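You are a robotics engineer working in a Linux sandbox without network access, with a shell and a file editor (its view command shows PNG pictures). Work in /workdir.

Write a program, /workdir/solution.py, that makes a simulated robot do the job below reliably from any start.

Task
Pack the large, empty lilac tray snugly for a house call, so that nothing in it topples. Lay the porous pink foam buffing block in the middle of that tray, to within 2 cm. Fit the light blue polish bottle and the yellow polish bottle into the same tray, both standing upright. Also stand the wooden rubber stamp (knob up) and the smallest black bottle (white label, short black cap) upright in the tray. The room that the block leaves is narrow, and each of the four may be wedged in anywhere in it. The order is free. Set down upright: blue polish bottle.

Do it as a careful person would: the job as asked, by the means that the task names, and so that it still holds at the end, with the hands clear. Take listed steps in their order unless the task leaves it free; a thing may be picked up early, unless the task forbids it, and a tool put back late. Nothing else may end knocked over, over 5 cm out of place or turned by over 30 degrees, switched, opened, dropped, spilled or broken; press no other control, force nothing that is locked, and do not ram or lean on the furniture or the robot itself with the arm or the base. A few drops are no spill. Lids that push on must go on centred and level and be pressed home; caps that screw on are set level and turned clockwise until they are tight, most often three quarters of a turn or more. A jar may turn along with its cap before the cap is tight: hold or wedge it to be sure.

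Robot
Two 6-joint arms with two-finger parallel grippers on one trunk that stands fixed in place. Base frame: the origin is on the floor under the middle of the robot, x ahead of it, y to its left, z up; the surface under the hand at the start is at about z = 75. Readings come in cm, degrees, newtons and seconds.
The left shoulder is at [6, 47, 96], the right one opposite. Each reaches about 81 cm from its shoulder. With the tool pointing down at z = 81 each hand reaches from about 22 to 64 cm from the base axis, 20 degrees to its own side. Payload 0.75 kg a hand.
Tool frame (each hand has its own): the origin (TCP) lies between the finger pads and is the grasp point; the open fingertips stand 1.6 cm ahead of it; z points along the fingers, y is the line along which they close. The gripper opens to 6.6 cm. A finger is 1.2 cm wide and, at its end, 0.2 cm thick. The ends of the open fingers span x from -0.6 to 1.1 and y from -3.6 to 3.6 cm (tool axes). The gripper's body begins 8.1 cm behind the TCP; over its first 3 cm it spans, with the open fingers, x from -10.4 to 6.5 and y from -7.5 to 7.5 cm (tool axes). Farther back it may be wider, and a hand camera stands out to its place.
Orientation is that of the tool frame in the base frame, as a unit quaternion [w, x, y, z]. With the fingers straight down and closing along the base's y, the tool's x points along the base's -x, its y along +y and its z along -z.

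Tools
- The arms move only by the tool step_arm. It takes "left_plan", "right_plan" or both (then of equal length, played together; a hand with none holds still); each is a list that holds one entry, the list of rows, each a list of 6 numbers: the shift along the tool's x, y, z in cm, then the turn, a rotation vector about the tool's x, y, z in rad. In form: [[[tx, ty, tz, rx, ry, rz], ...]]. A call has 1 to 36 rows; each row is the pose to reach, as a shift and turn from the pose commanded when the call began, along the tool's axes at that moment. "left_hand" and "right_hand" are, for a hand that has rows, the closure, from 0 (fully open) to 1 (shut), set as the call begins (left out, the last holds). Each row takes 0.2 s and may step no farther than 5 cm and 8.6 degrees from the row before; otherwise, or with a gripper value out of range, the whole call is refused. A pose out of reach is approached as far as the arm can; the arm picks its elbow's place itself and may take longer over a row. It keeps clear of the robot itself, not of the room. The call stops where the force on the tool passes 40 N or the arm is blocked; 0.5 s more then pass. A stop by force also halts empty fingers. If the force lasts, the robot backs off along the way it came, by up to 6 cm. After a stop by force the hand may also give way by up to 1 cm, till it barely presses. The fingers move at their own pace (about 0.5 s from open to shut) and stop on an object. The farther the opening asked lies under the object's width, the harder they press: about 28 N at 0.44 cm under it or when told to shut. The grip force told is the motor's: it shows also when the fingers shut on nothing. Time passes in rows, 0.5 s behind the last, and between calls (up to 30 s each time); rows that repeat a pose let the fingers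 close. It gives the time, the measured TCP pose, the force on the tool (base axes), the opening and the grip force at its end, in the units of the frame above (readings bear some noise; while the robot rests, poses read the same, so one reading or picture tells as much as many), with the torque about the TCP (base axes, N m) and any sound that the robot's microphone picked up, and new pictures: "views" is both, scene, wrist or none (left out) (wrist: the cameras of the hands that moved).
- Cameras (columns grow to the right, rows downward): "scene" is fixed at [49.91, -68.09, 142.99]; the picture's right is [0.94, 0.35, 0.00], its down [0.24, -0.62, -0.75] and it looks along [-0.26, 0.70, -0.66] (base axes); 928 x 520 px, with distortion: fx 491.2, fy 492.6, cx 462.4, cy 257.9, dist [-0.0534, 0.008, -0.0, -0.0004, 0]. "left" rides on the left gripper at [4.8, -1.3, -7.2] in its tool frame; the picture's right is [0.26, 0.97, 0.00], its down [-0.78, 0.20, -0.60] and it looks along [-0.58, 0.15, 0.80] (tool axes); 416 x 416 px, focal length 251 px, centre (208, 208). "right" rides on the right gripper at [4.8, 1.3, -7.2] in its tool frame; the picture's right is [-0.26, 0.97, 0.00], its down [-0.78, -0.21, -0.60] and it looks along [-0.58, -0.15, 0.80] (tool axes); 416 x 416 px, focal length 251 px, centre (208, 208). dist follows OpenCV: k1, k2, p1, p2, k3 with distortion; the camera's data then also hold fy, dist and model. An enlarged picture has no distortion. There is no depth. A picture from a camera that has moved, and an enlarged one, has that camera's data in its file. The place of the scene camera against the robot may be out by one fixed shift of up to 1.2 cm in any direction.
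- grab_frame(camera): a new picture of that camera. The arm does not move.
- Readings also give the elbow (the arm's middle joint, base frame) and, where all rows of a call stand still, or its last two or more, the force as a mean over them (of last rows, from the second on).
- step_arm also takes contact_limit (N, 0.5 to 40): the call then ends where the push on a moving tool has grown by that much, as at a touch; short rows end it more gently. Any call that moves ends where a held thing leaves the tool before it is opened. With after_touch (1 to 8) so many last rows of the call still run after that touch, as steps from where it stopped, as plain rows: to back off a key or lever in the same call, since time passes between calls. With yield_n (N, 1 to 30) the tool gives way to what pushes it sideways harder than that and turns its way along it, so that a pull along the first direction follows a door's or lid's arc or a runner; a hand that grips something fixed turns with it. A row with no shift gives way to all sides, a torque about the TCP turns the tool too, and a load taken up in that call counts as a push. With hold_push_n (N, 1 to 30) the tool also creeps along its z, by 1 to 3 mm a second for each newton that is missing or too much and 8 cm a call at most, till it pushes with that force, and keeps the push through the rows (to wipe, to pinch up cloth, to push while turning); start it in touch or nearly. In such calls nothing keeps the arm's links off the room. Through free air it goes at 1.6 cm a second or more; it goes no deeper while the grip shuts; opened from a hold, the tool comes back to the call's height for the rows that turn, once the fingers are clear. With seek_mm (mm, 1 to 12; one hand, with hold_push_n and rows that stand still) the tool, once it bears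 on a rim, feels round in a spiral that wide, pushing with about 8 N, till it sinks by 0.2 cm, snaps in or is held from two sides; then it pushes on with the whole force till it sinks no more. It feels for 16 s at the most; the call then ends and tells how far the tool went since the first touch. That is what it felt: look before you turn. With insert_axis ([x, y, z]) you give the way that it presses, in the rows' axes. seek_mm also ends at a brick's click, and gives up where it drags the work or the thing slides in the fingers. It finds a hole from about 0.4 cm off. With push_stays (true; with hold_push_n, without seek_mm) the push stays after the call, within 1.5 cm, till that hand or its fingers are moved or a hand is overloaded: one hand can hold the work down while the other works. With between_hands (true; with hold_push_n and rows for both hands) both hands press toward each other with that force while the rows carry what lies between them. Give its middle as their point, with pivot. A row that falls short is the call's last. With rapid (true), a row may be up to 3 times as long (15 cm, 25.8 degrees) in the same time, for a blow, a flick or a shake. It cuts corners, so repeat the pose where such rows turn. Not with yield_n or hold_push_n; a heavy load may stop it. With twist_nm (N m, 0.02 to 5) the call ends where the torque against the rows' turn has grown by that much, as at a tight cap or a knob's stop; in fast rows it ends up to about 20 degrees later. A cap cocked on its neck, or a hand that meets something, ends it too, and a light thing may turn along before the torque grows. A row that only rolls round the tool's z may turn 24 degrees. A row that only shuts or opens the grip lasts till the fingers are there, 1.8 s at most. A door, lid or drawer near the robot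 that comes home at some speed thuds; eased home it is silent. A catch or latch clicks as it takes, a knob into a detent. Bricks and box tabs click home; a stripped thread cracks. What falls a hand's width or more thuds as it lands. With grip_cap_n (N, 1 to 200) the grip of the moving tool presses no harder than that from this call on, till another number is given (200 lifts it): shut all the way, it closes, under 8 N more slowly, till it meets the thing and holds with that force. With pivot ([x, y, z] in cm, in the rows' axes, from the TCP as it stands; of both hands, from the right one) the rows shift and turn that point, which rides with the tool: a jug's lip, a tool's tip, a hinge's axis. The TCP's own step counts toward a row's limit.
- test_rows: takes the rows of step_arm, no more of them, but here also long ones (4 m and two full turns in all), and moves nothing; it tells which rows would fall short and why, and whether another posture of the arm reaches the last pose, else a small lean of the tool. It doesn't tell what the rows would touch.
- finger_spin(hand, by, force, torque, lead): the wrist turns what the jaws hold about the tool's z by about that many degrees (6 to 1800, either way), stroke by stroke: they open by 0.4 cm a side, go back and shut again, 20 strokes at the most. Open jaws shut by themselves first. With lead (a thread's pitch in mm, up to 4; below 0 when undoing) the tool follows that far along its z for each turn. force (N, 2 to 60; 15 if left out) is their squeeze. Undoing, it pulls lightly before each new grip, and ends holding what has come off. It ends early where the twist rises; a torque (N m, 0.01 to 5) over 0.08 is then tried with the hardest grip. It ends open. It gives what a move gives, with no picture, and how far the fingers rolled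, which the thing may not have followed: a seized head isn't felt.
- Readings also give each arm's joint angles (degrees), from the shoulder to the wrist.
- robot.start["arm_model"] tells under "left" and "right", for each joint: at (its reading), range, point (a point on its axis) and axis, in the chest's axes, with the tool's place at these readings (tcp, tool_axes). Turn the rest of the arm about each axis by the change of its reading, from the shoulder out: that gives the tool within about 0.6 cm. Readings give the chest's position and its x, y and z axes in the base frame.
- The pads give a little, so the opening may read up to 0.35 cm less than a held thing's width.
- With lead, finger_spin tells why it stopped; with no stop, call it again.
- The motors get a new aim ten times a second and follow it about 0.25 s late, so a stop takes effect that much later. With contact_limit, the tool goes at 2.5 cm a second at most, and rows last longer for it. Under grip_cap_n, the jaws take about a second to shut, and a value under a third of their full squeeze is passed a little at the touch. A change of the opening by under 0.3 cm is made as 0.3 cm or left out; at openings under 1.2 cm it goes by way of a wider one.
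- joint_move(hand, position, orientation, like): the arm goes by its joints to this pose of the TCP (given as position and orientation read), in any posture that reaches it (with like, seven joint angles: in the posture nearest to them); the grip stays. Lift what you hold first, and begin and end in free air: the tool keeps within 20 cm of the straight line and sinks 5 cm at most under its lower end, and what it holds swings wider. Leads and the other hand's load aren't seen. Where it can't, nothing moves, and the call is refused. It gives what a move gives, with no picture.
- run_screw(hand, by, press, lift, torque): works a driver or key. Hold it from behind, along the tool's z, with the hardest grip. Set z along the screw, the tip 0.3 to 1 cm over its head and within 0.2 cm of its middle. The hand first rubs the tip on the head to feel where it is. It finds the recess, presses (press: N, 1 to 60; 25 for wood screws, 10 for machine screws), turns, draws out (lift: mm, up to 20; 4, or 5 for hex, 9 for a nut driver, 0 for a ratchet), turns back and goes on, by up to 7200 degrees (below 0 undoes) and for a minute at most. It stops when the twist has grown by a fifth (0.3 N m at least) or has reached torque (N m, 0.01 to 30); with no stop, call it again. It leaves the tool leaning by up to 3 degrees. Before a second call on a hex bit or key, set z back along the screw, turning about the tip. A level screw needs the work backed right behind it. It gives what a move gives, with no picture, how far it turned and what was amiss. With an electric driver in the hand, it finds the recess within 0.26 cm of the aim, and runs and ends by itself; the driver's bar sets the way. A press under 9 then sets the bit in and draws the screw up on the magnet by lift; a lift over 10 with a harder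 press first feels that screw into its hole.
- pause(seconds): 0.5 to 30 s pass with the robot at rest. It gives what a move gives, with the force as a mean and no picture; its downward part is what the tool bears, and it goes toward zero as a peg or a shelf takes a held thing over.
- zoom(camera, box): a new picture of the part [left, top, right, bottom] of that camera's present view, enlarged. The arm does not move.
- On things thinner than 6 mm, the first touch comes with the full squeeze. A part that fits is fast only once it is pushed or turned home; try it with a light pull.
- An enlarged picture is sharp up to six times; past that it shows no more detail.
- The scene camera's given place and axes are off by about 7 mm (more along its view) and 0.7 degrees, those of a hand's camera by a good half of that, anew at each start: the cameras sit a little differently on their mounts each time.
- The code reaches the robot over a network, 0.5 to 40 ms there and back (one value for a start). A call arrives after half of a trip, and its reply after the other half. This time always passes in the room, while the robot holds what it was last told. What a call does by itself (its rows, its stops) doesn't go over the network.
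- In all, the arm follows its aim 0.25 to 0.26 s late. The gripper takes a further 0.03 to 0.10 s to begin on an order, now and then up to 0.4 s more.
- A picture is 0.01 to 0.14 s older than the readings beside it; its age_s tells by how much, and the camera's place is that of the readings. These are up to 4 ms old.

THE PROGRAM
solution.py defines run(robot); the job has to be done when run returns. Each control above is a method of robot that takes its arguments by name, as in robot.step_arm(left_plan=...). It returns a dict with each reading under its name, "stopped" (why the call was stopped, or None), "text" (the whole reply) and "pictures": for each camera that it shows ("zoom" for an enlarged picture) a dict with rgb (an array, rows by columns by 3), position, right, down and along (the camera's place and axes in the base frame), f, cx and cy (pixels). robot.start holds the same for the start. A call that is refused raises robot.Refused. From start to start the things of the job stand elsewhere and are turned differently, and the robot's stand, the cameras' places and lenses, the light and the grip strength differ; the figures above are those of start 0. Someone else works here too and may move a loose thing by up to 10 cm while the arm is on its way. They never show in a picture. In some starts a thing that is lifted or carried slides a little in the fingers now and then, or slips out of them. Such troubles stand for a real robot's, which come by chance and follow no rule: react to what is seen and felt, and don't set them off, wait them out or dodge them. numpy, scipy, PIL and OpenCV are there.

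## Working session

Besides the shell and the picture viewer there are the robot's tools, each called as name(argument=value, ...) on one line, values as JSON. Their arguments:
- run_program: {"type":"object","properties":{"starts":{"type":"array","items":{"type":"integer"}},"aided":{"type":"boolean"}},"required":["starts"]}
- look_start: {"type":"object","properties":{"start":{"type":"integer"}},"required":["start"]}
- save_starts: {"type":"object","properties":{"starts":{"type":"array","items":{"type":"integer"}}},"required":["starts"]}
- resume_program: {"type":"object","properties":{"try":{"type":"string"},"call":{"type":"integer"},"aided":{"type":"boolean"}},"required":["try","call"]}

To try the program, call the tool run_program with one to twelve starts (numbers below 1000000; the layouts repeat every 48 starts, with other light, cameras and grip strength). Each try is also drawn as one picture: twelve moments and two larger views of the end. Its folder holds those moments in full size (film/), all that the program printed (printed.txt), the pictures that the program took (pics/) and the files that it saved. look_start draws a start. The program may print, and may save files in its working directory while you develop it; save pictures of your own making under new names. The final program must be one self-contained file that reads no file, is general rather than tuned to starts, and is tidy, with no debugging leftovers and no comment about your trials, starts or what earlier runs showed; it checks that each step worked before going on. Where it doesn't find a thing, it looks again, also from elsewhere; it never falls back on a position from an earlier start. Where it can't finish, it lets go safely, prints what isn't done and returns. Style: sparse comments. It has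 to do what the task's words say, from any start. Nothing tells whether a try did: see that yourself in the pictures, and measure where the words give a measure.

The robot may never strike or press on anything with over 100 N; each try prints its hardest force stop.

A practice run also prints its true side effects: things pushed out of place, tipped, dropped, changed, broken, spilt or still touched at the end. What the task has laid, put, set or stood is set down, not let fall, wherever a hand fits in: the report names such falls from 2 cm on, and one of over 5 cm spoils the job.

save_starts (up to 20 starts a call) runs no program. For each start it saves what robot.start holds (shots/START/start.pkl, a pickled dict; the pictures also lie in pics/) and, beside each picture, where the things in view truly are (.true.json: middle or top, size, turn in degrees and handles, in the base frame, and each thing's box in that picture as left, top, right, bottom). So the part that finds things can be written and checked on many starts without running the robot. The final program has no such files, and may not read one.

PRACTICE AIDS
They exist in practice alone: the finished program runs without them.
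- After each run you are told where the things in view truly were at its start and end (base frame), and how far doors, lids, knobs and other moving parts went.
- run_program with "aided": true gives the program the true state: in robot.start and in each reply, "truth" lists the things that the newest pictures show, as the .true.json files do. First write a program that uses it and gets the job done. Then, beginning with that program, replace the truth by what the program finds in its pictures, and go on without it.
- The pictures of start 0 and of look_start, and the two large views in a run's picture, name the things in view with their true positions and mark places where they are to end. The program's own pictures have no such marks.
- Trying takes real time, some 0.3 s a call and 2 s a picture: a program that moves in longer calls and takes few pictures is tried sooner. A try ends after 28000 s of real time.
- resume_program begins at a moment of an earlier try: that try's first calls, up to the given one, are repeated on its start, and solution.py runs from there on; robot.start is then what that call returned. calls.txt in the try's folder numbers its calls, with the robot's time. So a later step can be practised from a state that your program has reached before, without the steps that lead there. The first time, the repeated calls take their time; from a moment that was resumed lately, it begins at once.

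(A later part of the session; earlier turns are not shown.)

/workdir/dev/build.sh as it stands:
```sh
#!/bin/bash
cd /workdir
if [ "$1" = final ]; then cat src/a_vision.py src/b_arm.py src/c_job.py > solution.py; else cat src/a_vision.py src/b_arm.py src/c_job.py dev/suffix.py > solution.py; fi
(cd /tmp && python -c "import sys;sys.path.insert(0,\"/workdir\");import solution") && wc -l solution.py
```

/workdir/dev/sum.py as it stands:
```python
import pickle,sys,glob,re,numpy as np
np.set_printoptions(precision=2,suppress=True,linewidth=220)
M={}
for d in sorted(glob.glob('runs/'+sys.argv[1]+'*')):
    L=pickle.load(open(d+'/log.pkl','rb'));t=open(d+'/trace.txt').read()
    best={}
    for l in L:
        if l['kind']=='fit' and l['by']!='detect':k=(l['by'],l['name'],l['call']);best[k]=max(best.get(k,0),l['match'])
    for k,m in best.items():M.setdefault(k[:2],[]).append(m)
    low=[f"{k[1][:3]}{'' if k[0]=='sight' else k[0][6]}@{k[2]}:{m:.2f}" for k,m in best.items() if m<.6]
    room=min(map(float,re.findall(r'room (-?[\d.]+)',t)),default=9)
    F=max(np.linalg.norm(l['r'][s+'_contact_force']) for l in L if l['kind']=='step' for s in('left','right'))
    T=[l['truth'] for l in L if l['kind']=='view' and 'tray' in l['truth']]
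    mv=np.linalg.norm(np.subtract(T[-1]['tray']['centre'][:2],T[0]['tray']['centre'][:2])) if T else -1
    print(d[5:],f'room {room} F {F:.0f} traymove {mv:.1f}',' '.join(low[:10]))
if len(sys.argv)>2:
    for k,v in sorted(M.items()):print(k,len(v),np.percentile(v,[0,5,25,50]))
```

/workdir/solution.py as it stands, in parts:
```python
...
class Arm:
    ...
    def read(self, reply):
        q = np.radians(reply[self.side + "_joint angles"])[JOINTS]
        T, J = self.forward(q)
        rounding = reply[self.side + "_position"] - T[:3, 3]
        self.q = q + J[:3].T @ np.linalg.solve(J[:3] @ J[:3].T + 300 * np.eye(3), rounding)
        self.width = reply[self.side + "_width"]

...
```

```bash
cd /workdir; sed -n 401,760p src/c_job.py
```

```text
    def choose_layout(self):
        """Of the layout's mirror images, take the one that is easiest to fill."""
        options = []
        for sx, sy in SIGNS:
            slots = dict(zip(self.items, LAYOUT * [sx, sy, sx * sy]))
            others, cost = {self.tray: self.tray.pose}, 0
            for thing, place in slots.items():
                cost += min(100, self.transfer(thing, None, self.in_tray(place), others)[0])
                others[thing] = self.in_tray(place)
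            options.append((cost, slots))
        self.slots = min(options, key=lambda option: option[0])[1]

    def rearrange(self):
        """Share out the room that is left; gives the narrowest gap."""
        free = arrange({thing: place for thing, place in self.slots.items() if thing not in self.packed}, self.packed)
        self.slots.update(free)
        return gaps(free, self.packed).min()

    def make_room(self):
        """If the rest no longer fits, the thing that is most in the way has to be set again."""
        if self.rearrange() < .1 and self.packed:
            waiting = {thing: place for thing, place in self.slots.items() if thing not in self.packed}

            def room_without(thing):
                fixed = {other: place for other, place in self.packed.items() if other is not thing}
                free = arrange({**waiting, thing: self.slots[thing]}, fixed)
                return gaps(free, fixed).min() - .1 * (thing is self.block)

            culprit = max(self.packed, key=room_without)
            if room_without(culprit) > .15 and culprit.attempts < ATTEMPTS - 2:
                del self.packed[culprit]
                self.rearrange()

    def first_to_move(self, thing):
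        """The thing itself, or a loose neighbour that leaves the hand no room to take it."""
        def cost(without):
            others = {other: T for other, T in self.others(thing).items() if other is not without}
            return min(99, self.transfer(thing, thing.pose, None, others)[0])

        near = [other for other in self.waiting() if other is not thing and other.pose is not None
                and thing.pose is not None and norm((other.pose - thing.pose)[:3, 3]) < 10]
        return min([thing, *near], key=lambda other: cost(other) + 5 * (other is not thing)) if near else thing

    def free_spots(self, thing):
        """Bare places between where things stood, and so surely on the table.

        They are in reach of both arms or, for a thing that only has to make way, off to the side.
        """
        bare = self.overview.likeness((0, 0, 0), (.08, .1, .45))
        points = self.obstacles(self.others(thing))[0]
        patch = grid((-3, 3), (-3, 3), 1, 0) * (1 + thing.half[0] / 6)
        earlier = [other.pose[:3, 3] for other in self.items[:self.items.index(thing)]
                   if other in self.waiting() and other.pose is not None]
        spots = []
        for p in grid(WORK_X, WORK_Y, 1.5, TABLE):
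            outside = (self.ground @ np.r_[p[:2], 1]).max()
            room = norm(points[:, :2] - p[:2], axis=1).min() - max(1.5, .8 * thing.half[0])
            if outside < .5 and room > 1.5:
                if earlier:
                    awkward = max(0, 16 - abs(p[1]), 11 - norm(earlier - p, axis=1).min())
                else:
                    awkward = max(0, *(norm(p[:2] - arm.shoulder[:2]) - 54 for arm in self.arms))
                spots.append((max(0, 4.5 - room) ** 2 / 2 + awkward ** 2 / 16 + max(0, outside + 2) ** 2 / 3
                              + 2 * (1 - lookup(bare, self.overview.pixels(p + patch)).mean()), p))
        chosen = []
        for cost, p in sorted(spots, key=lambda spot: spot[0]):
            if len(chosen) < 4 and all(norm(p - other) > 2.5 for _, other in chosen):
                chosen.append((cost, p))
        yaws = (0, .8, 1.6, 2.4) if thing is self.block else (0,)
        return [(cost, flat(*p, yaw)) for cost, p in chosen for yaw in yaws]

    def plan(self, thing, here, ways=None, direct=True):
        """Straight into the tray if that can be done well, else to a spot where it is gripped anew.

        A toppled thing is first stood up there, or laid so that it can be stood up. One that is badly held
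        goes back to where it stood.
        """
        others, slot = self.others(thing), self.in_tray(self.slots[thing])
        best, spot = self.transfer(thing, here, slot, others, ways), None
        early = thing is not self.block and self.block in self.waiting()
        least = best[0] + 100 * (early or thing.toppled or not direct)
        spots = self.free_spots(thing) if least > 3 else []
        steps = [(1 + thing.attempts + .5 * unease, T, slot) for unease, T in spots]
        if not direct and thing.stood is not None:
            steps.insert(0, (0, thing.stood, None))
        if thing.toppled and thing is not self.block:
            lying = attitudes(thing, True)[::3]
            steps += [(14 + thing.attempts + unease, T @ attitude, T) for unease, T in spots[:3] for attitude in lying]
        for cost, T, then in steps:
            if cost < least:
                first = self.transfer(thing, here, T, others, ways)
                cost += first[0] + (min(50, self.transfer(thing, T, then, others)[0]) if cost + first[0] < least else 0)
                if cost < least:
                    best, spot, least = first, T, cost
        if best[0] > 60:
            raise Trouble(f"there is no way to move the {thing.name}")
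        return (*best[1:], spot)

    # ---- handling

    def other(self, arm):
        return self.arms[arm is self.arms[0]]

    def rise(self, arm):
        height = TABLE + CARRY - arm.load.pose[2, 3] if arm.load else hover(arm.pose)[2, 3] - arm.pose[2, 3]
        if height > 1 and (arm.load or arm.pose[2, 3] < HOVER + 2):
            for T in (raised(arm.pose, height * share) for share in (1, .7, .4)):
                if arm.solve(T) is not None:
                    arm.move(T, 1.2)
                    break

    def park(self, arm):
        if not arm.load and norm(arm.pose[:3, 3] - arm.rest[:3, 3]) > 4:
            arm.move(arm.rest, 3)

    def approach(self, thing):
        """Bring a hand over the thing and see it from there; gives the arm and the grasp.

        If things are not where the plan had them, it is made anew. As each posture has an error of its own,
        more is let pass each time.
        """
        for leeway in (1, 1.5, 2, 2.5, 3):
            if thing.pose is None:
                self.find(thing)
            arm, grasp, same, _, _ = self.plan(thing, thing.pose)
            thing.pose = thing.pose @ same
            before = self.others(None)
            self.park(self.other(arm))
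            arm.move(backed(arm, thing.pose @ grasp), 3)
            view = arm.view()
            if not self.seek(arm, view, thing):
                thing.missed_at.append(thing.pose[:3, 3])
                self.find(thing)
                continue
            thing.missed_at.clear()
            for other, T in self.others(thing).items():
                if other not in self.packed and norm((T - thing.pose)[:3, 3]) < 11 and self.shows(arm, view, other):
                    self.seek(arm, view, other)
            changes = [(T - other.pose) / leeway for other, T in before.items()]
            if all(norm(change[:3, 3]) < 1.6 and norm(change[:3, :3]) < .35 for change in changes):
                return arm, grasp
        raise Trouble(f"the {thing.name} is not to be seen from above")

    def pick(self, thing):
        arm, grasp = self.approach(thing)
        thing.may_lie = True
        arm.jaws(self.opening(thing))
        arm.move(hover(thing.pose @ grasp))
        above = surface(thing, thing.pose)[:, 2].max() + 2.6 - (thing.pose @ grasp)[2, 3]
        for height, tolerance in ((above, .5), (0, .25)):
            for _ in range(3):
                arm.move(raised(thing.pose @ grasp, height), 1.2, touching=thing.toppled and not height)
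                if not self.sight(arm, arm.view(), thing, .4):
                    raise Trouble(f"the {thing.name} is no longer under the hand")
                miss = norm((arm.pose - raised(thing.pose @ grasp, height))[:3, 3] * [1, 1, .6])
                if miss < tolerance + .1:
                    break
            if miss > .9:
                raise Trouble(f"the hand does not get to the {thing.name}")
        thing.stood = None if thing.toppled or self.over_tray(thing.pose) else thing.pose
        arm.load, arm.held = thing, inv(arm.pose) @ thing.pose
        arm.held[1, 3] *= .3
        arm.jaws(0, thing.force)
        self.sight_load(arm, arm.view())
        self.rise(arm)
        return arm

    def lower(self, arm, goal, stages, press, watch):
        """Bring the load down in stages, looking and correcting at each, till it rests on the goal."""
        thing = arm.load
        for height, tolerance in stages:
            before = arm.held
            for _ in range(5):
                arm.move(raised(goal(), height) @ inv(arm.held), 1.2)
                watch(height)
                miss, swing = (thing.pose - raised(goal(), height))[:3, 3], lean_of(inv(before) @ arm.held)
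                if height < 2 and miss[2] > .6 or height < 4 and swing > .17:
                    if not self.over_tray(goal()):  # the table: the hand is lower than was thought
                        arm.correct(raised(arm.pose, TABLE - surface(thing, thing.pose)[:, 2].min()))
                    raise Trouble(f"the {thing.name} has met something on its way down")
                if norm(miss * [1, 1, .3]) < tolerance and lean_of(inv(goal()) @ thing.pose) < .05:
                    break
        for depth in press * np.arange(1, 5):
            arm.move(raised(goal(), -depth) @ inv(arm.held), .5, touching=True)
            watch(0)
            if (thing.pose - goal())[2, 3] + depth > press / 2:
                break
        if lean_of(inv(goal()) @ thing.pose) > .25:
            raise Trouble(f"the {thing.name} has tilted in the fingers")

    def release(self, arm):
        arm.load, thing = None, arm.load
        arm.jaws(max(arm.width, thing.width) + .9)
        grasp = arm.pose
        self.rise(arm)
        arm.move(backed(arm, grasp))
        arm.jaws(OPEN)

    def set_aside(self, arm, goal):
        thing = arm.load
        thing.stood = None

        def watch(height):
            view = arm.view()
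            self.sight_load(arm, view)
            if height > 2 and self.shows(arm, view, self.tray, 100):
                self.sight(arm, view, self.tray, .8)

        arm.move(raised(goal, CARRY) @ inv(arm.held))
        self.lower(arm, lambda: goal, ((4, .8), (1.5, .6)), .45, watch)
        self.release(arm)
        thing.pose = goal
        if not self.sight(arm, arm.view(), thing, .6):
            raise Trouble(f"the {thing.name} does not stand where it was set down")

    def set_in_tray(self, arm, same):
        thing, first = arm.load, self.tray.pose

        def goal():
            return self.in_tray(self.slots[thing]) @ same

        def watch(height):
            view = arm.view()
            if not self.sight_load(arm, view):
                raise Trouble(f"the {thing.name} is not to be made out in the fingers")
            if height == CARRY:
                seen = self.seek(arm, view, self.tray)
            else:
                seen = not self.shows(arm, view, self.tray) or self.sight(arm, view, self.tray, .25)
            if not seen or norm((self.tray.pose - first)[:3, 3]) > 3:
                raise Trouble("the tray is not where it was")
            if height > 2:
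                self.sight_packed(arm, view)
                self.rearrange()

        arm.move(self.vantage(arm, raised(goal(), CARRY) @ inv(arm.held)))
        watch(CARRY)
        self.lower(arm, goal, DESCENT, .2, watch)
        if thing.pose[2, 3] > TABLE + FLOOR + .95:
            raise Trouble(f"the {thing.name} does not get down to the tray's floor")
        place = self.place_of(thing.pose)
        self.release(arm)
        self.packed[thing] = place
        view = arm.view()
        if not (self.sight(arm, view, self.tray, .4) and thing in self.sight_packed(arm, view, .25)):
            self.inspect()

    def deliver(self, arm, direct=True):
        thing = arm.load
        seen = self.sight_load(arm, arm.view())
        firm = seen and abs(arm.held[2, 2]) > .75 and inv(arm.held)[2, 3] < thing.grip + 1.2
        self.rise(arm)
        _, _, _, same, spot = self.plan(thing, None, [(arm, inv(arm.held), 0)], direct and firm)
        if spot is None:
            self.set_in_tray(arm, same)
        else:
            self.set_aside(arm, spot @ same)

    def recover(self):
        """Get the hands clear and empty, and see what the tray holds now."""
        for arm in self.arms:
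            if arm.load and arm.width < .5 * arm.load.width:
                arm.load.pose = flat(*arm.load.pose[:2, 3], TABLE, yaw_of(arm.load.pose))
                arm.load = None
            self.rise(arm)
            if arm.load:
                self.deliver(arm, direct=False)
            arm.jaws(OPEN)
        if self.packed:
            self.inspect()

    def prepare(self):
        """Find everything. What the scene camera leaves in doubt gets a closer look."""
        for arm in self.arms:
            arm.calibrate()
        self.tray.pose = hint = self.search(self.overview, self.tray)[0]
        self.look_at_tray()
        if hint is not None and norm((self.tray.pose - hint)[:3, 3]) < 4:
            self.overview.pose = frame((self.tray.pose - hint)[:3, 3]) @ self.overview.pose
        doubtful = {}
        for thing in self.items:
            hint, score = self.search(self.overview, thing)
            if score > SURE:
                thing.pose = hint
            else:
                doubtful[thing] = hint
        for thing, hint in doubtful.items():
            thing.pose = hint
            with suppress(Trouble):
                self.find(thing)
        self.survey()
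        self.choose_layout()

    def waiting(self):
        return [thing for thing in self.items if thing not in self.packed and thing.attempts < ATTEMPTS]

    def advance(self):
        """Do the next step; gives False once nothing is left to do."""
        if not self.slots:
            self.prepare()
        elif self.waiting():
            self.make_room()
            thing = self.first_to_move(self.waiting()[0])
            thing.attempts += 1
            self.deliver(self.pick(thing))
        else:
            self.inspect()
            return bool(self.waiting())
        return True

    def finish(self):
        """Let go of what is still held, down on whatever is under it, and take the hands away."""
        for arm in self.arms:
            with suppress(Trouble):
                if arm.load:
                    arm.move(raised(arm.pose, TABLE - surface(arm.load, arm.load.pose)[:, 2].min()), .5, touching=True)
            with suppress(Trouble):
                if arm.load:
                    self.release(arm)
                self.rise(arm)
                self.park(arm)

    def run(self):
        troubles, upset = 0, False
        while troubles < 16 and self.tray.attempts < ATTEMPTS:
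            try:
                if upset:
                    self.recover()
                upset = False
                if not self.advance():
                    break
            except (Trouble, ValueError) as trouble:
                print("Trying again:", trouble)
                troubles, upset = troubles + 1, bool(self.slots)
        self.finish()
        missing = [thing.name for thing in self.items if thing not in self.packed]
        print(f"Not packed: {', '.join(missing)}." if missing else "All five things are in the tray.")


def run(robot):
    Job(robot).run()
```

```bash
cd /workdir; sleep 200; cat /tmp/p2a.txt /tmp/p2b.txt | sed 's/ [0-9]*s$//' > /tmp/p2.txt; wc -l /tmp/p2.txt; diff /tmp/p1.txt /tmp/p2.txt
```

```text
32 /tmp/p2.txt
```

```bash
cd /workdir; ls -la /tmp/lying*.pkl; export OMP_NUM_THREADS=1; nohup python dev/lying.py 3 > /tmp/l1.txt 2>&1 &
cd /workdir; dev/build.sh
```

```text
-rw-r--r-- 1 agent agent 55622 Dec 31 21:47 /tmp/lying.pkl
-rw-r--r-- 1 agent agent 55630 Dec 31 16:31 /tmp/lying0.pkl
-rw-r--r-- 1 agent agent 55622 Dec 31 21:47 /tmp/lying_a.pkl
1592 solution.py
```

run_program(starts=[141996,144022,19599,11916,110029,120600,140026,71344,86019,24107], aided=true)

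```text
start 141996: the program ran to its end; ended at 588 s after 294 calls; force stops 0; side effects: none; picture: runs/031_start141996/film.png
truly, at the start (base frame, cm): buffing block middle [26.7, -23.1, 76.2], turned 0.0 degrees; swab tray top [32.9, -7.0, 75.4], turned -12.0 degrees; primer bottle middle [27.0, 27.0, 77.4], turned -90.0 degrees; rubber stamp middle [20.5, -34.8, 78.3], turned 20.0 degrees; sky polish bottle middle [35.0, 18.0, 77.4], turned -90.0 degrees; lemon polish bottle middle [35.0, -18.0, 77.4], turned -90.0 degrees; sky brush cap middle [35.0, 18.0, 78.9], turned -90.0 degrees; lemon brush cap middle [35.0, -18.0, 78.9], turned -90.0 degrees; primer brush cap middle [27.0, 27.0, 78.7], turned -90.0 degrees; practice nail middle [45.5, -21.5, 78.6], turned 0.0 degrees; swab tray middle [32.9, -7.0, 75.9], turned -12.0 degrees; practice nail middle [46.1, -26.7, 78.6], turned 0.0 degrees; gold nail stand middle [45.5, -21.5, 76.8], turned 0.0 degrees; practice nail middle [45.5, -31.9, 78.6], turned 0.0 degrees; quilted arm rest middle [55.8, 3.4, 77.2]; silver nail stand middle [46.1, -26.7, 76.8], turned 0.0 degrees
truly, at the end (base frame, cm): buffing block middle [33.4, -6.0, 76.6], turned 0.0 degrees; swab tray top [33.0, -6.9, 75.4], turned -12.0 degrees; primer bottle middle [30.2, -3.1, 77.8], turned -25.0 degrees; rubber stamp middle [29.1, -8.7, 78.7], turned 166.0 degrees; sky polish bottle middle [32.4, -9.6, 77.8], turned -150.0 degrees; lemon polish bottle middle [35.9, -9.2, 77.8], turned -167.0 degrees; ninety second button middle [47.0, 39.0, 85.0], slid to -0.0 (shut 0.0, open 0.2); sixty second button middle [47.0, 43.0, 85.0], slid to -0.0 (shut 0.0, open 0.2); thirty second button middle [47.0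, 47.0, 85.0], slid to -0.0 (shut 0.0, open 0.2); practice nail middle [46.1, -37.1, 78.6], turned 0.0 degrees; practice nail middle [45.5, -31.9, 78.6], turned 0.0 degrees; black nail stand middle [46.1, -37.1, 76.8], turned 0.0 degrees; practice nail middle [46.1, -26.7, 78.6], turned 0.0 degrees; gel curing lamp middle [52.5, 43.0, 80.0], turned -90.0 degrees; pink nail stand middle [45.5, -31.9, 76.8], turned 0.0 degrees; emery board middle [43.8, -54.5, 75.2], turned -88.0 degrees
truly, parts that move: ninety second button slides from 0 (shut) to 2 (open) mm: -0 at the start, -0 to -0 on the way, -0 at the end; sixty second button slides from 0 (shut) to 2 (open) mm: -0 at the start, -0 to -0 on the way, -0 at the end; thirty second button slides from 0 (shut) to 2 (open) mm: -0 at the start, -0 to -0 on the way, -0 at the end
Trying again: injected
All five things are in the tray.
[294] END real 920s

start 144022: the program ran to its end; ended at 418 s after 243 calls; force stops 0; side effects: none; picture: runs/031_start144022/film.png
truly, at the start (base frame, cm): buffing block middle [29.1, -12.7, 76.2], turned 0.0 degrees; swab tray top [36.8, -2.8, 75.4], turned 43.0 degrees; primer bottle middle [32.0, 22.0, 77.4], turned -90.0 degrees; rubber stamp middle [22.2, -28.3, 78.3], turned 14.0 degrees; sky polish bottle middle [40.0, 13.0, 77.4], turned -90.0 degrees; lemon polish bottle middle [40.0, -23.0, 77.4], turned -90.0 degrees; lemon brush cap middle [40.0, -23.0, 78.9], turned -90.0 degrees; sky brush cap middle [40.0, 13.0, 78.9], turned -90.0 degrees; primer brush cap middle [32.0, 22.0, 78.7], turned -90.0 degrees; swab tray middle [36.8, -2.8, 75.9], turned 43.0 degrees; practice nail middle [50.5, -26.5, 78.6], turned 0.0 degrees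; practice nail middle [51.1, -31.7, 78.6], turned 0.0 degrees; gold nail stand middle [50.5, -26.5, 76.8], turned 0.0 degrees; practice nail middle [50.5, -36.9, 78.6], turned 0.0 degrees; silver nail stand middle [51.1, -31.7, 76.8], turned 0.0 degrees; ninety second button middle [52.0, 34.0, 85.0], slid to -0.0 (shut 0.0, open 0.2)
truly, at the end (base frame, cm): buffing block middle [36.2, -2.0, 76.6], turned 55.0 degrees; swab tray top [36.8, -2.8, 75.4], turned 43.0 degrees; primer bottle middle [32.0, -3.4, 77.8], turned -104.0 degrees; rubber stamp middle [36.2, -7.0, 78.7], turned 43.0 degrees; sky polish bottle middle [38.5, -4.7, 77.8], turned -78.0 degrees; lemon polish bottle middle [40.5, -1.6, 77.8], turned -110.0 degrees; thirty second button middle [52.0, 42.0, 85.0], slid to -0.0 (shut 0.0, open 0.2); sixty second button middle [52.0, 38.0, 85.0], slid to -0.0 (shut 0.0, open 0.2); ninety second button middle [52.0, 34.0, 85.0], slid to -0.0 (shut 0.0, open 0.2); practice nail middle [50.5, -36.9, 78.6], turned 0.0 degrees; practice nail middle [51.1, -42.1, 78.6], turned 0.0 degrees; practice nail middle [51.1, -31.7, 78.6], turned 0.0 degrees; pink nail stand middle [50.5, -36.9, 76.8], turned 0.0 degrees; black nail stand middle [51.1, -42.1, 76.8], turned 0.0 degrees; practice nail middle [50.5, -26.5, 78.6], turned 0.0 degrees; gel curing lamp middle [57.5, 38.0, 80.0], turned -90.0 degrees
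truly, parts that move: ninety second button slides from 0 (shut) to 2 (open) mm: -0 at the start, -0 to -0 on the way, -0 at the end; thirty second button slides from 0 (shut) to 2 (open) mm: -0 at the start, -0 to -0 on the way, -0 at the end; sixty second button slides from 0 (shut) to 2 (open) mm: -0 at the start, -0 to -0 on the way, -0 at the end
Trying again: injected
All five things are in the tray.
[243] END real 678s

start 19599: the program ran to its end; ended at 358 s after 227 calls; force stops 0; side effects: none; picture: runs/031_start19599/film.png
truly, at the start (base frame, cm): buffing block middle [28.5, -16.0, 76.2], turned 0.0 degrees; swab tray top [33.6, 2.0, 75.4], turned 63.0 degrees; primer bottle middle [32.0, 27.0, 77.4], turned -90.0 degrees; rubber stamp middle [43.5, -29.6, 78.3], turned 96.0 degrees; sky polish bottle middle [40.0, 18.0, 77.4], turned -90.0 degrees; lemon polish bottle middle [40.0, -18.0, 77.4], turned -90.0 degrees; lemon brush cap middle [40.0, -18.0, 78.9], turned -90.0 degrees; sky brush cap middle [40.0, 18.0, 78.9], turned -90.0 degrees; primer brush cap middle [32.0, 27.0, 78.7], turned -90.0 degrees; swab tray middle [33.6, 2.0, 75.9], turned 63.0 degrees; practice nail middle [50.5, -21.5, 78.6], turned 0.0 degrees; gold nail stand middle [50.5, -21.5, 76.8], turned 0.0 degrees; practice nail middle [51.1, -26.7, 78.6], turned 0.0 degrees; silver nail stand middle [51.1, -26.7, 76.8], turned 0.0 degrees; practice nail middle [50.5, -31.9, 78.6], turned 0.0 degrees; pink nail stand middle [50.5, -31.9, 76.8], turned 0.0 degrees
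truly, at the end (base frame, cm): buffing block middle [34.6, 1.5, 76.6], turned -105.0 degrees; primer bottle middle [38.2, 4.0, 77.8], turned -96.0 degrees; rubber stamp middle [32.9, 6.2, 78.7], turned 150.0 degrees; sky polish bottle middle [31.9, 3.3, 77.8], turned -92.0 degrees; lemon polish bottle middle [30.8, 0.3, 77.8], turned -88.0 degrees; ninety second button middle [52.0, 39.0, 85.0], slid to -0.0 (shut 0.0, open 0.2); sixty second button middle [52.0, 43.0, 85.0], slid to -0.0 (shut 0.0, open 0.2); thirty second button middle [52.0, 47.0, 85.0], slid to -0.0 (shut 0.0, open 0.2); practice nail middle [51.1, -37.1, 78.6], turned 0.0 degrees; practice nail middle [50.5, -31.9, 78.6], turned 0.0 degrees; black nail stand middle [51.1, -37.1, 76.8], turned 0.0 degrees; practice nail middle [51.1, -26.7, 78.6], turned 0.0 degrees; pink nail stand middle [50.5, -31.9, 76.8], turned 0.0 degrees; emery board middle [48.8, -54.5, 75.2], turned -88.0 degrees; gel curing lamp middle [57.5, 43.0, 80.0], turned -90.0 degrees; practice nail middle [50.5, -21.5, 78.6], turned 0.0 degrees
truly, parts that move: ninety second button slides from 0 (shut) to 2 (open) mm: -0 at the start, -0 to -0 on the way, -0 at the end; sixty second button slides from 0 (shut) to 2 (open) mm: -0 at the start, -0 to -0 on the way, -0 at the end; thirty second button slides from 0 (shut) to 2 (open) mm: -0 at the start, -0 to -0 on the way, -0 at the end; rhinestone box lid turns from 0 (shut) to 115 (open) degrees: -0 at the start, -0 to -0 on the way, -0 at the end
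Trying again: the left arm was stopped: stopped in row 7 (left hand): the held thing left the tool; the commanded pose is now the measured one
All five things are in the tray.
[227] END real 590s

start 11916: the program ran to its end; ended at 361 s after 224 calls; force stops 0; side effects: none; picture: runs/031_start11916/film.png
truly, at the start (base frame, cm): buffing block middle [26.7, -23.1, 76.2], turned 0.0 degrees; swab tray top [32.9, -7.0, 75.4], turned -12.0 degrees; primer bottle middle [27.0, 27.0, 77.4], turned -90.0 degrees; rubber stamp middle [20.5, -34.8, 78.3], turned 20.0 degrees; sky polish bottle middle [35.0, 18.0, 77.4], turned -90.0 degrees; lemon polish bottle middle [35.0, -18.0, 77.4], turned -90.0 degrees; sky brush cap middle [35.0, 18.0, 78.9], turned -90.0 degrees; swab tray middle [32.9, -7.0, 75.9], turned -12.0 degrees; lemon brush cap middle [35.0, -18.0, 78.9], turned -90.0 degrees; practice nail middle [45.5, -31.9, 78.6], turned 0.0 degrees; practice nail middle [46.1, -26.7, 78.6], turned 0.0 degrees; practice nail middle [46.1, -37.1, 78.6], turned 0.0 degrees; practice nail middle [45.5, -21.5, 78.6], turned 0.0 degrees; quilted arm rest middle [55.8, 3.4, 77.2]; pink nail stand middle [45.5, -31.9, 76.8], turned 0.0 degrees; primer brush cap middle [27.0, 27.0, 78.7], turned -90.0 degrees
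truly, at the end (base frame, cm): buffing block middle [33.3, -6.0, 76.6], turned 0.0 degrees; swab tray top [33.1, -6.9, 75.4], turned -12.0 degrees; primer bottle middle [30.1, -3.5, 77.8], turned -65.0 degrees; rubber stamp middle [29.1, -8.9, 78.7], turned -12.0 degrees; sky polish bottle middle [32.6, -9.5, 77.8], turned -66.0 degrees; lemon polish bottle middle [36.2, -8.8, 77.8], turned -109.0 degrees; ninety second button middle [47.0, 39.0, 85.0], slid to -0.0 (shut 0.0, open 0.2); sixty second button middle [47.0, 43.0, 85.0], slid to -0.0 (shut 0.0, open 0.2); thirty second button middle [47.0, 47.0, 85.0], slid to -0.0 (shut 0.0, open 0.2); practice nail middle [46.1, -37.1, 78.6], turned 0.0 degrees; practice nail middle [45.5, -31.9, 78.6], turned 0.0 degrees; black nail stand middle [46.1, -37.1, 76.8], turned 0.0 degrees; practice nail middle [46.1, -26.7, 78.6], turned 0.0 degrees; gel curing lamp middle [52.5, 43.0, 80.0], turned -90.0 degrees; pink nail stand middle [45.5, -31.9, 76.8], turned 0.0 degrees; practice nail middle [45.5, -21.5, 78.6], turned 0.0 degrees
truly, parts that move: ninety second button slides from 0 (shut) to 2 (open) mm: -0 at the start, -0 to -0 on the way, -0 at the end; sixty second button slides from 0 (shut) to 2 (open) mm: -0 at the start, -0 to -0 on the way, -0 at the end; thirty second button slides from 0 (shut) to 2 (open) mm: -0 at the start, -0 to -0 on the way, -0 at the end
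All five things are in the tray.
[224] END real 618s

start 110029: the program ran to its end; ended at 443 s after 264 calls; force stops 0; side effects: none; picture: runs/031_start110029/film.png
truly, at the start (base frame, cm): buffing block middle [24.2, -11.8, 76.2], turned 0.0 degrees; swab tray top [44.0, 6.1, 75.4], turned -85.0 degrees; primer bottle middle [32.0, 32.0, 77.4], turned -90.0 degrees; rubber stamp middle [30.8, -30.2, 78.3], turned -169.0 degrees; sky polish bottle middle [40.0, 23.0, 77.4], turned -90.0 degrees; lemon polish bottle middle [40.0, -13.0, 77.4], turned -90.0 degrees; lemon brush cap middle [40.0, -13.0, 78.9], turned -90.0 degrees; sky brush cap middle [40.0, 23.0, 78.9], turned -90.0 degrees; primer brush cap middle [32.0, 32.0, 78.7], turned -90.0 degrees; practice nail middle [50.5, -16.5, 78.6], turned 0.0 degrees; practice nail middle [51.1, -21.7, 78.6], turned 0.0 degrees; gold nail stand middle [50.5, -16.5, 76.8], turned 0.0 degrees; swab tray middle [44.0, 6.1, 75.9], turned -85.0 degrees; practice nail middle [50.5, -26.9, 78.6], turned 0.0 degrees; silver nail stand middle [51.1, -21.7, 76.8], turned 0.0 degrees; pink nail stand middle [50.5, -26.9, 76.8], turned 0.0 degrees
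truly, at the end (base frame, cm): buffing block middle [45.3, 5.8, 76.6], turned -73.0 degrees; swab tray top [44.3, 6.0, 75.4], turned -85.0 degrees; primer bottle middle [47.2, 9.8, 77.8], turned -40.0 degrees; rubber stamp middle [41.5, 8.9, 78.7], turned -176.0 degrees; sky polish bottle middle [42.1, 5.8, 77.8], turned -95.0 degrees; lemon polish bottle middle [43.1, 2.6, 77.8], turned -32.0 degrees; practice nail middle [51.1, -32.1, 78.6], turned 0.0 degrees; practice nail middle [50.5, -26.9, 78.6], turned 0.0 degrees; emery board middle [48.8, -49.5, 75.2], turned -88.0 degrees; black nail stand middle [51.1, -32.1, 76.8], turned 0.0 degrees; pink nail stand middle [50.5, -26.9, 76.8], turned 0.0 degrees; practice nail middle [51.1, -21.7, 78.6], turned 0.0 degrees; silver nail stand middle [51.1, -21.7, 76.8], turned 0.0 degrees; practice nail middle [50.5, -16.5, 78.6], turned 0.0 degrees; primer brush cap middle [47.2, 9.8, 79.1], turned -40.0 degrees; gold nail stand middle [50.5, -16.5, 76.8], turned 0.0 degrees
Trying again: injected
All five things are in the tray.
[264] END real 720s

start 120600: the program ran to its end; ended at 520 s after 288 calls; force stops 0; side effects: none; picture: runs/031_start120600/film.png
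truly, at the start (base frame, cm): buffing block middle [27.7, -19.9, 76.2], turned 0.0 degrees; swab tray top [27.8, -3.6, 75.4], turned -77.0 degrees; primer bottle middle [32.0, 27.0, 77.4], turned -90.0 degrees; rubber stamp middle [35.2, -16.7, 78.3], turned 38.0 degrees; sky polish bottle middle [40.0, 18.0, 77.4], turned -90.0 degrees; lemon polish bottle middle [40.0, -18.0, 77.4], turned -90.0 degrees; lemon brush cap middle [40.0, -18.0, 78.9], turned -90.0 degrees; sky brush cap middle [40.0, 18.0, 78.9], turned -90.0 degrees; primer brush cap middle [32.0, 27.0, 78.7], turned -90.0 degrees; practice nail middle [50.5, -21.5, 78.6], turned 0.0 degrees; practice nail middle [51.1, -26.7, 78.6], turned 0.0 degrees; practice nail middle [50.5, -31.9, 78.6], turned 0.0 degrees; gold nail stand middle [50.5, -21.5, 76.8], turned 0.0 degrees; silver nail stand middle [51.1, -26.7, 76.8], turned 0.0 degrees; pink nail stand middle [50.5, -31.9, 76.8], turned 0.0 degrees; swab tray middle [27.8, -3.6, 75.9], turned -77.0 degrees
truly, at the end (base frame, cm): buffing block middle [29.0, -3.1, 76.6], turned 92.0 degrees; swab tray top [27.9, -3.5, 75.4], turned -77.0 degrees; primer bottle middle [31.7, -6.8, 77.8], turned -153.0 degrees; rubber stamp middle [26.1, -7.6, 78.7], turned 103.0 degrees; sky polish bottle middle [25.9, -4.3, 77.8], turned -103.0 degrees; lemon polish bottle middle [25.5, -1.0, 77.8], turned -26.0 degrees; practice nail middle [51.1, -37.1, 78.6], turned 0.0 degrees; practice nail middle [50.5, -31.9, 78.6], turned 0.0 degrees; black nail stand middle [51.1, -37.1, 76.8], turned 0.0 degrees; practice nail middle [51.1, -26.7, 78.6], turned 0.0 degrees; pink nail stand middle [50.5, -31.9, 76.8], turned 0.0 degrees; emery board middle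 [48.8, -54.5, 75.2], turned -88.0 degrees; practice nail middle [50.5, -21.5, 78.6], turned 0.0 degrees; silver nail stand middle [51.1, -26.7, 76.8], turned 0.0 degrees; gold nail stand middle [50.5, -21.5, 76.8], turned 0.0 degrees; primer brush cap middle [31.7, -6.8, 79.1], turned -153.0 degrees
truly, parts that move: ninety second button slides from 0 (shut) to 2 (open) mm: -0 at the start, -0 to -0 on the way, -0 at the end; sixty second button slides from 0 (shut) to 2 (open) mm: -0 at the start, -0 to -0 on the way, -0 at the end
Trying again: injected
All five things are in the tray.
[288] END real 857s

start 140026: the program ran to its end; ended at 567 s after 338 calls; force stops 0; side effects: none; picture: runs/031_start140026/film.png
truly, at the start (base frame, cm): buffing block middle [35.3, -7.3, 76.2], turned 0.0 degrees; swab tray top [36.7, 9.6, 75.4], turned 175.0 degrees; primer bottle middle [27.0, 32.0, 77.4], turned -90.0 degrees; rubber stamp middle [22.1, -29.6, 78.3], turned -97.0 degrees; sky polish bottle middle [35.0, 23.0, 77.4], turned -90.0 degrees; lemon polish bottle middle [35.0, -13.0, 77.4], turned -90.0 degrees; lemon brush cap middle [35.0, -13.0, 78.9], turned -90.0 degrees; sky brush cap middle [35.0, 23.0, 78.9], turned -90.0 degrees; primer brush cap middle [27.0, 32.0, 78.7], turned -90.0 degrees; swab tray middle [36.7, 9.6, 75.9], turned 175.0 degrees; practice nail middle [45.5, -16.5, 78.6], turned 0.0 degrees; gold nail stand middle [45.5, -16.5, 76.8], turned 0.0 degrees; practice nail middle [46.1, -21.7, 78.6], turned 0.0 degrees; silver nail stand middle [46.1, -21.7, 76.8], turned 0.0 degrees; practice nail middle [45.5, -26.9, 78.6], turned 0.0 degrees; ninety second button middle [47.0, 44.0, 85.0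], slid to -0.0 (shut 0.0, open 0.2)
truly, at the end (base frame, cm): buffing block middle [37.0, 8.5, 76.6], turned 163.0 degrees; swab tray top [36.8, 9.5, 75.4], turned 175.0 degrees; primer bottle middle [33.0, 6.8, 77.8], turned -79.0 degrees; rubber stamp middle [33.6, 12.4, 78.7], turned 83.0 degrees; sky polish bottle middle [36.9, 11.7, 77.8], turned -100.0 degrees; lemon polish bottle middle [40.3, 11.0, 77.8], turned 6.0 degrees; ninety second button middle [47.0, 44.0, 85.0], slid to -0.0 (shut 0.0, open 0.2); sixty second button middle [47.0, 48.0, 85.0], slid to -0.0 (shut 0.0, open 0.2); practice nail middle [46.1, -32.1, 78.6], turned 0.0 degrees; practice nail middle [45.5, -26.9, 78.6], turned 0.0 degrees; emery board middle [43.8, -49.5, 75.2], turned -88.0 degrees; black nail stand middle [46.1, -32.1, 76.8], turned 0.0 degrees; gel curing lamp middle [52.5, 48.0, 80.0], turned -90.0 degrees; pink nail stand middle [45.5, -26.9, 76.8], turned 0.0 degrees; practice nail middle [46.1, -21.7, 78.6], turned 0.0 degrees; sky brush cap middle [36.9, 11.7, 79.3], turned -100.0 degrees
truly, parts that move: ninety second button slides from 0 (shut) to 2 (open) mm: -0 at the start, -0 to -0 on the way, -0 at the end; sixty second button slides from 0 (shut) to 2 (open) mm: -0 at the start, -0 to -0 on the way, -0 at the end
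Trying again: injected
All five things are in the tray.
[338] END real 879s

start 71344: the program ran to its end; ended at 295 s after 185 calls; force stops 0; side effects: none; picture: runs/031_start71344/film.png
truly, at the start (base frame, cm): buffing block middle [38.1, -17.5, 76.2], turned 0.0 degrees; swab tray top [30.6, -5.6, 75.4], turned 50.0 degrees; primer bottle middle [32.0, 22.0, 77.4], turned -90.0 degrees; rubber stamp middle [32.3, -28.2, 78.3], turned 43.0 degrees; sky polish bottle middle [40.0, 13.0, 77.4], turned -90.0 degrees; lemon polish bottle middle [40.0, -23.0, 77.4], turned -90.0 degrees; sky brush cap middle [40.0, 13.0, 78.9], turned -90.0 degrees; primer brush cap middle [32.0, 22.0, 78.7], turned -90.0 degrees; lemon brush cap middle [40.0, -23.0, 78.9], turned -90.0 degrees; swab tray middle [30.6, -5.6, 75.9], turned 50.0 degrees; practice nail middle [50.5, -26.5, 78.6], turned 0.0 degrees; practice nail middle [51.1, -31.7, 78.6], turned 0.0 degrees; gold nail stand middle [50.5, -26.5, 76.8], turned 0.0 degrees; practice nail middle [50.5, -36.9, 78.6], turned 0.0 degrees; silver nail stand middle [51.1, -31.7, 76.8], turned 0.0 degrees; pink nail stand middle [50.5, -36.9, 76.8], turned 0.0 degrees
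truly, at the end (base frame, cm): buffing block middle [31.6, -6.1, 76.6], turned 38.0 degrees; swab tray top [30.7, -5.5, 75.4], turned 50.0 degrees; primer bottle middle [30.6, -10.5, 77.8], turned -130.0 degrees; rubber stamp middle [26.4, -6.6, 78.7], turned 51.0 degrees; sky polish bottle middle [28.9, -4.5, 77.8], turned -89.0 degrees; lemon polish bottle middle [31.4, -1.9, 77.8], turned -107.0 degrees; practice nail middle [50.5, -36.9, 78.6], turned 0.0 degrees; practice nail middle [51.1, -42.1, 78.6], turned 0.0 degrees; practice nail middle [51.1, -31.7, 78.6], turned 0.0 degrees; pink nail stand middle [50.5, -36.9, 76.8], turned 0.0 degrees; practice nail middle [50.5, -26.5, 78.6], turned 0.0 degrees; black nail stand middle [51.1, -42.1, 76.8], turned 0.0 degrees; silver nail stand middle [51.1, -31.7, 76.8], turned 0.0 degrees; primer brush cap middle [30.6, -10.5, 79.1], turned -130.0 degrees; gold nail stand middle [50.5, -26.5, 76.8], turned 0.0 degrees; emery board middle [48.8, -59.5, 75.2], turned -88.0 degrees
truly, parts that move: ninety second button slides from 0 (shut) to 2 (open) mm: -0 at the start, -0 to -0 on the way, -0 at the end; sixty second button slides from 0 (shut) to 2 (open) mm: -0 at the start, -0 to -0 on the way, -0 at the end
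All five things are in the tray.
[185] END real 541s

start 86019: the program ran to its end; ended at 428 s after 279 calls; force stops 0; side effects: none; picture: runs/031_start86019/film.png
truly, at the start (base frame, cm): buffing block middle [33.2, -15.3, 76.2], turned 0.0 degrees; swab tray top [33.8, 11.6, 75.4], turned 150.0 degrees; primer bottle middle [37.0, 27.0, 77.4], turned -90.0 degrees; rubber stamp middle [27.2, -23.4, 78.3], turned 48.0 degrees; sky polish bottle middle [45.0, 18.0, 77.4], turned -90.0 degrees; lemon polish bottle middle [45.0, -18.0, 77.4], turned -90.0 degrees; lemon brush cap middle [45.0, -18.0, 78.9], turned -90.0 degrees; primer brush cap middle [37.0, 27.0, 78.7], turned -90.0 degrees; sky brush cap middle [45.0, 18.0, 78.9], turned -90.0 degrees; practice nail middle [55.5, -21.5, 78.6], turned 0.0 degrees; swab tray middle [33.8, 11.6, 75.9], turned 150.0 degrees; gold nail stand middle [55.5, -21.5, 76.8], turned 0.0 degrees; practice nail middle [56.1, -26.7, 78.6], turned 0.0 degrees; silver nail stand middle [56.1, -26.7, 76.8], turned 0.0 degrees; practice nail middle [55.5, -31.9, 78.6], turned 0.0 degrees; pink nail stand middle [55.5, -31.9, 76.8], turned 0.0 degrees
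truly, at the end (base frame, cm): buffing block middle [33.5, 10.6, 76.6], turned 139.0 degrees; swab tray top [33.9, 11.4, 75.4], turned 150.0 degrees; primer bottle middle [29.4, 10.6, 77.8], turned -119.0 degrees; rubber stamp middle [32.2, 15.4, 78.7], turned -28.0 degrees; sky polish bottle middle [34.8, 13.4, 77.8], turned -118.0 degrees; lemon polish bottle middle [37.8, 11.4, 77.8], turned -12.0 degrees; sky brush cap middle [34.8, 13.4, 79.3], turned -118.0 degrees; primer brush cap middle [29.4, 10.6, 79.1], turned -119.0 degrees; lemon brush cap middle [37.8, 11.4, 79.3], turned -12.0 degrees; practice nail middle [56.1, -37.1, 78.6], turned 0.0 degrees; practice nail middle [55.5, -31.9, 78.6], turned 0.0 degrees; black nail stand middle [56.1, -37.1, 76.8], turned 0.0 degrees; practice nail middle [56.1, -26.7, 78.6], turned 0.0 degrees; pink nail stand middle [55.5, -31.9, 76.8], turned 0.0 degrees; swab tray middle [33.9, 11.4, 75.9], turned 150.0 degrees; emery board middle [53.8, -54.5, 75.2], turned -88.0 degrees
truly, parts that move: ninety second button slides from 0 (shut) to 2 (open) mm: -0 at the start, -0 to -0 on the way, -0 at the end
All five things are in the tray.
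[279] END real 704s

start 24107: the program ran to its end; ended at 337 s after 211 calls; force stops 0; side effects: none; picture: runs/031_start24107/film.png
truly, at the start (base frame, cm): buffing block middle [26.2, -12.4, 76.2], turned 0.0 degrees; swab tray top [27.4, -0.4, 75.4], turned 106.0 degrees; primer bottle middle [32.0, 22.0, 77.4], turned -90.0 degrees; rubber stamp middle [33.8, -28.5, 78.3], turned 176.0 degrees; sky polish bottle middle [40.0, 13.0, 77.4], turned -90.0 degrees; lemon polish bottle middle [40.0, -23.0, 77.4], turned -90.0 degrees; sky brush cap middle [40.0, 13.0, 78.9], turned -90.0 degrees; primer brush cap middle [32.0, 22.0, 78.7], turned -90.0 degrees; lemon brush cap middle [40.0, -23.0, 78.9], turned -90.0 degrees; swab tray middle [27.4, -0.4, 75.9], turned 106.0 degrees; practice nail middle [50.5, -26.5, 78.6], turned 0.0 degrees; gold nail stand middle [50.5, -26.5, 76.8], turned 0.0 degrees; quilted arm rest middle [60.8, -1.6, 77.2]; practice nail middle [51.1, -31.7, 78.6], turned 0.0 degrees; silver nail stand middle [51.1, -31.7, 76.8], turned 0.0 degrees; practice nail middle [50.5, -36.9, 78.6], turned 0.0 degrees
truly, at the end (base frame, cm): buffing block middle [28.3, 0.0, 76.6], turned -85.0 degrees; swab tray top [27.4, -0.5, 75.4], turned 106.0 degrees; primer bottle middle [31.1, -3.5, 77.8], turned -72.0 degrees; rubber stamp middle [25.9, -4.6, 78.7], turned -74.0 degrees; sky polish bottle middle [25.3, -1.4, 77.8], turned -93.0 degrees; lemon polish bottle middle [24.8, 2.1, 77.8], turned -37.0 degrees; practice nail middle [50.5, -36.9, 78.6], turned 0.0 degrees; practice nail middle [51.1, -42.1, 78.6], turned 0.0 degrees; practice nail middle [51.1, -31.7, 78.6], turned 0.0 degrees; pink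 nail stand middle [50.5, -36.9, 76.8], turned 0.0 degrees; practice nail middle [50.5, -26.5, 78.6], turned 0.0 degrees; black nail stand middle [51.1, -42.1, 76.8], turned 0.0 degrees; silver nail stand middle [51.1, -31.7, 76.8], turned 0.0 degrees; gold nail stand middle [50.5, -26.5, 76.8], turned 0.0 degrees; emery board middle [48.8, -59.5, 75.2], turned -88.0 degrees; rhinestone box lid middle [60.4, -41.5, 77.2], turned to -0.0 degrees (shut 0.0, open 115.0)
truly, parts that move: sixty second button slides from 0 (shut) to 2 (open) mm: -0 at the start, -0 to -0 on the way, -0 at the end; thirty second button slides from 0 (shut) to 2 (open) mm: -0 at the start, -0 to -0 on the way, -0 at the end; ninety second button slides from 0 (shut) to 2 (open) mm: -0 at the start, -0 to -0 on the way, -0 at the end; filter drawer slides from 0 (shut) to 125 (open) mm: 0 at the start, 0 to 0 on the way, 0 at the end; rhinestone box lid turns from 0 (shut) to 115 (open) degrees: -0 at the start, -0 to -0 on the way, -0 at the end
All five things are in the tray.
[211] END real 579s
```

```bash
cd /workdir; cat /tmp/l1.txt; pgrep -af lying.py; python dev/sum.py 031 2>&1 | tail -20
```

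```text
1 Counter({'lay': 62, 'stand': 33}) cost>10: 9 >25: 3 t=12.5
2 Counter({'lay': 45, 'stand': 45, 'none': 1}) cost>10: 4 >25: 2 t=12.4
3 Counter({'stand': 57, 'lay': 36, 'none': 3}) cost>10: 9 >25: 3 t=7.4
4 Counter({'lay': 48, 'stand': 48}) cost>10: 3 >25: 0 t=13.8
1 1 1 [46. 18.] 284 stand [18.8 22.4] 72 5.9
1 1 2 [42. 19.] 233 stand [34.  37.7] 72 5.9
7 1 0 [41.  9.] 277 stand [31.5 36.4] 63 5.9
10 3 1 [ 20. -34.] 239 none [121.7 140. ] 180 0.0
10 3 2 [ 20. -33.] 240 none [121.7 140. ] 180 0.0
12 2 0 [ 31. -17.] 159 lay [22.5 40.8] 125 5.9
15 1 0 [37. 21.] 136 stand [18.3 24.8] 56 5.9
18 1 2 [48. 13.] 301 lay [39.  56.8] 110 5.9
22 3 0 [ 23. -25.] 85 none [139.6 144.5] 180 0.0
25 2 0 [ 38. -18.] 60 none [65.5 82.7] 180 0.0
25 3 1 [ 20. -29.] 140 lay [21.7 42.2] 125 1.1
30 2 2 [36. -9.] 136 stand [37.1 43.5] 63 5.9
31 1 1 [41.  9.] 221 stand [21.2 28.7] 56 5.9
31 1 2 [44. 17.] 108 stand [23.8 31.3] 72 5.9
031_start110029 room 0.31 F 21 traymove 0.3 bufp@207:0.59
031_start11916 room 0.3 F 31 traymove 0.2 
031_start120600 room 0.26 F 27 traymove 0.1 yelp@219:0.42 yelp@221:0.26 yelp@223:0.29 whol@225:0.59 whol@227:0.59 whol@229:0.60 whol@231:0.56 whol@233:0.54 whol@235:0.53 whol@237:0.53
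031_start140026 room 0.32 F 22 traymove 0.1 
031_start141996 room 0.31 F 25 traymove 0.1 
031_start144022 room 0.3 F 24 traymove 0.0 whol@147:0.50 blup@147:0.59 yelp@147:0.56 stap@147:0.58 blup@169:0.58
031_start19599 room 0.32 F 26 traymove 0.1 
031_start24107 room 0.32 F 24 traymove 0.1 
031_start71344 room 0.31 F 25 traymove 0.1 
031_start86019 room 0.34 F 25 traymove 0.2 
```

```bash
cd /workdir; cp -r src src_031; dev/build.sh final; awk 'length>120{print FILENAME": "FNR}' solution.py; python -m pyflakes solution.py 2>&1 | head; grep -n -i -E "truth|open\(|pickle|inject|import " solution.py; grep -n "print(" solution.py
python - <<'E'
import ast,re
s=open('/workdir/solution.py').read();t=ast.parse(s)
names=set()
for n in ast.walk(t):
    if isinstance(n,(ast.FunctionDef,ast.ClassDef)):names.add(n.name)
    if isinstance(n,ast.Name) and isinstance(n.ctx,ast.Store):names.add(n.id)
    if isinstance(n,ast.Attribute) and isinstance(n.ctx,ast.Store):names.add(n.attr)
    if isinstance(n,ast.arg):names.add(n.arg)
print([n for n in names if len(re.findall(r'\b'+n+r'\b',s))<2])
E
md5sum solution.py
```

```text
1419 solution.py
python3.13: No module named pyflakes
6:from contextlib import suppress
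7:from copy import copy
8:from typing import NamedTuple
10:import cv2
11:import numpy as np
12:from numpy.linalg import inv, norm
13:from scipy.optimize import minimize
14:from scipy.spatial import ConvexHull
15:from scipy.spatial.transform import Rotation
1411:                print("Trying again:", trouble)
1415:        print(f"Not packed: {', '.join(missing)}." if missing else "All five things are in the tray.")
[]
d10b04f104e35c4d243a9cce322e05dd  solution.py
```

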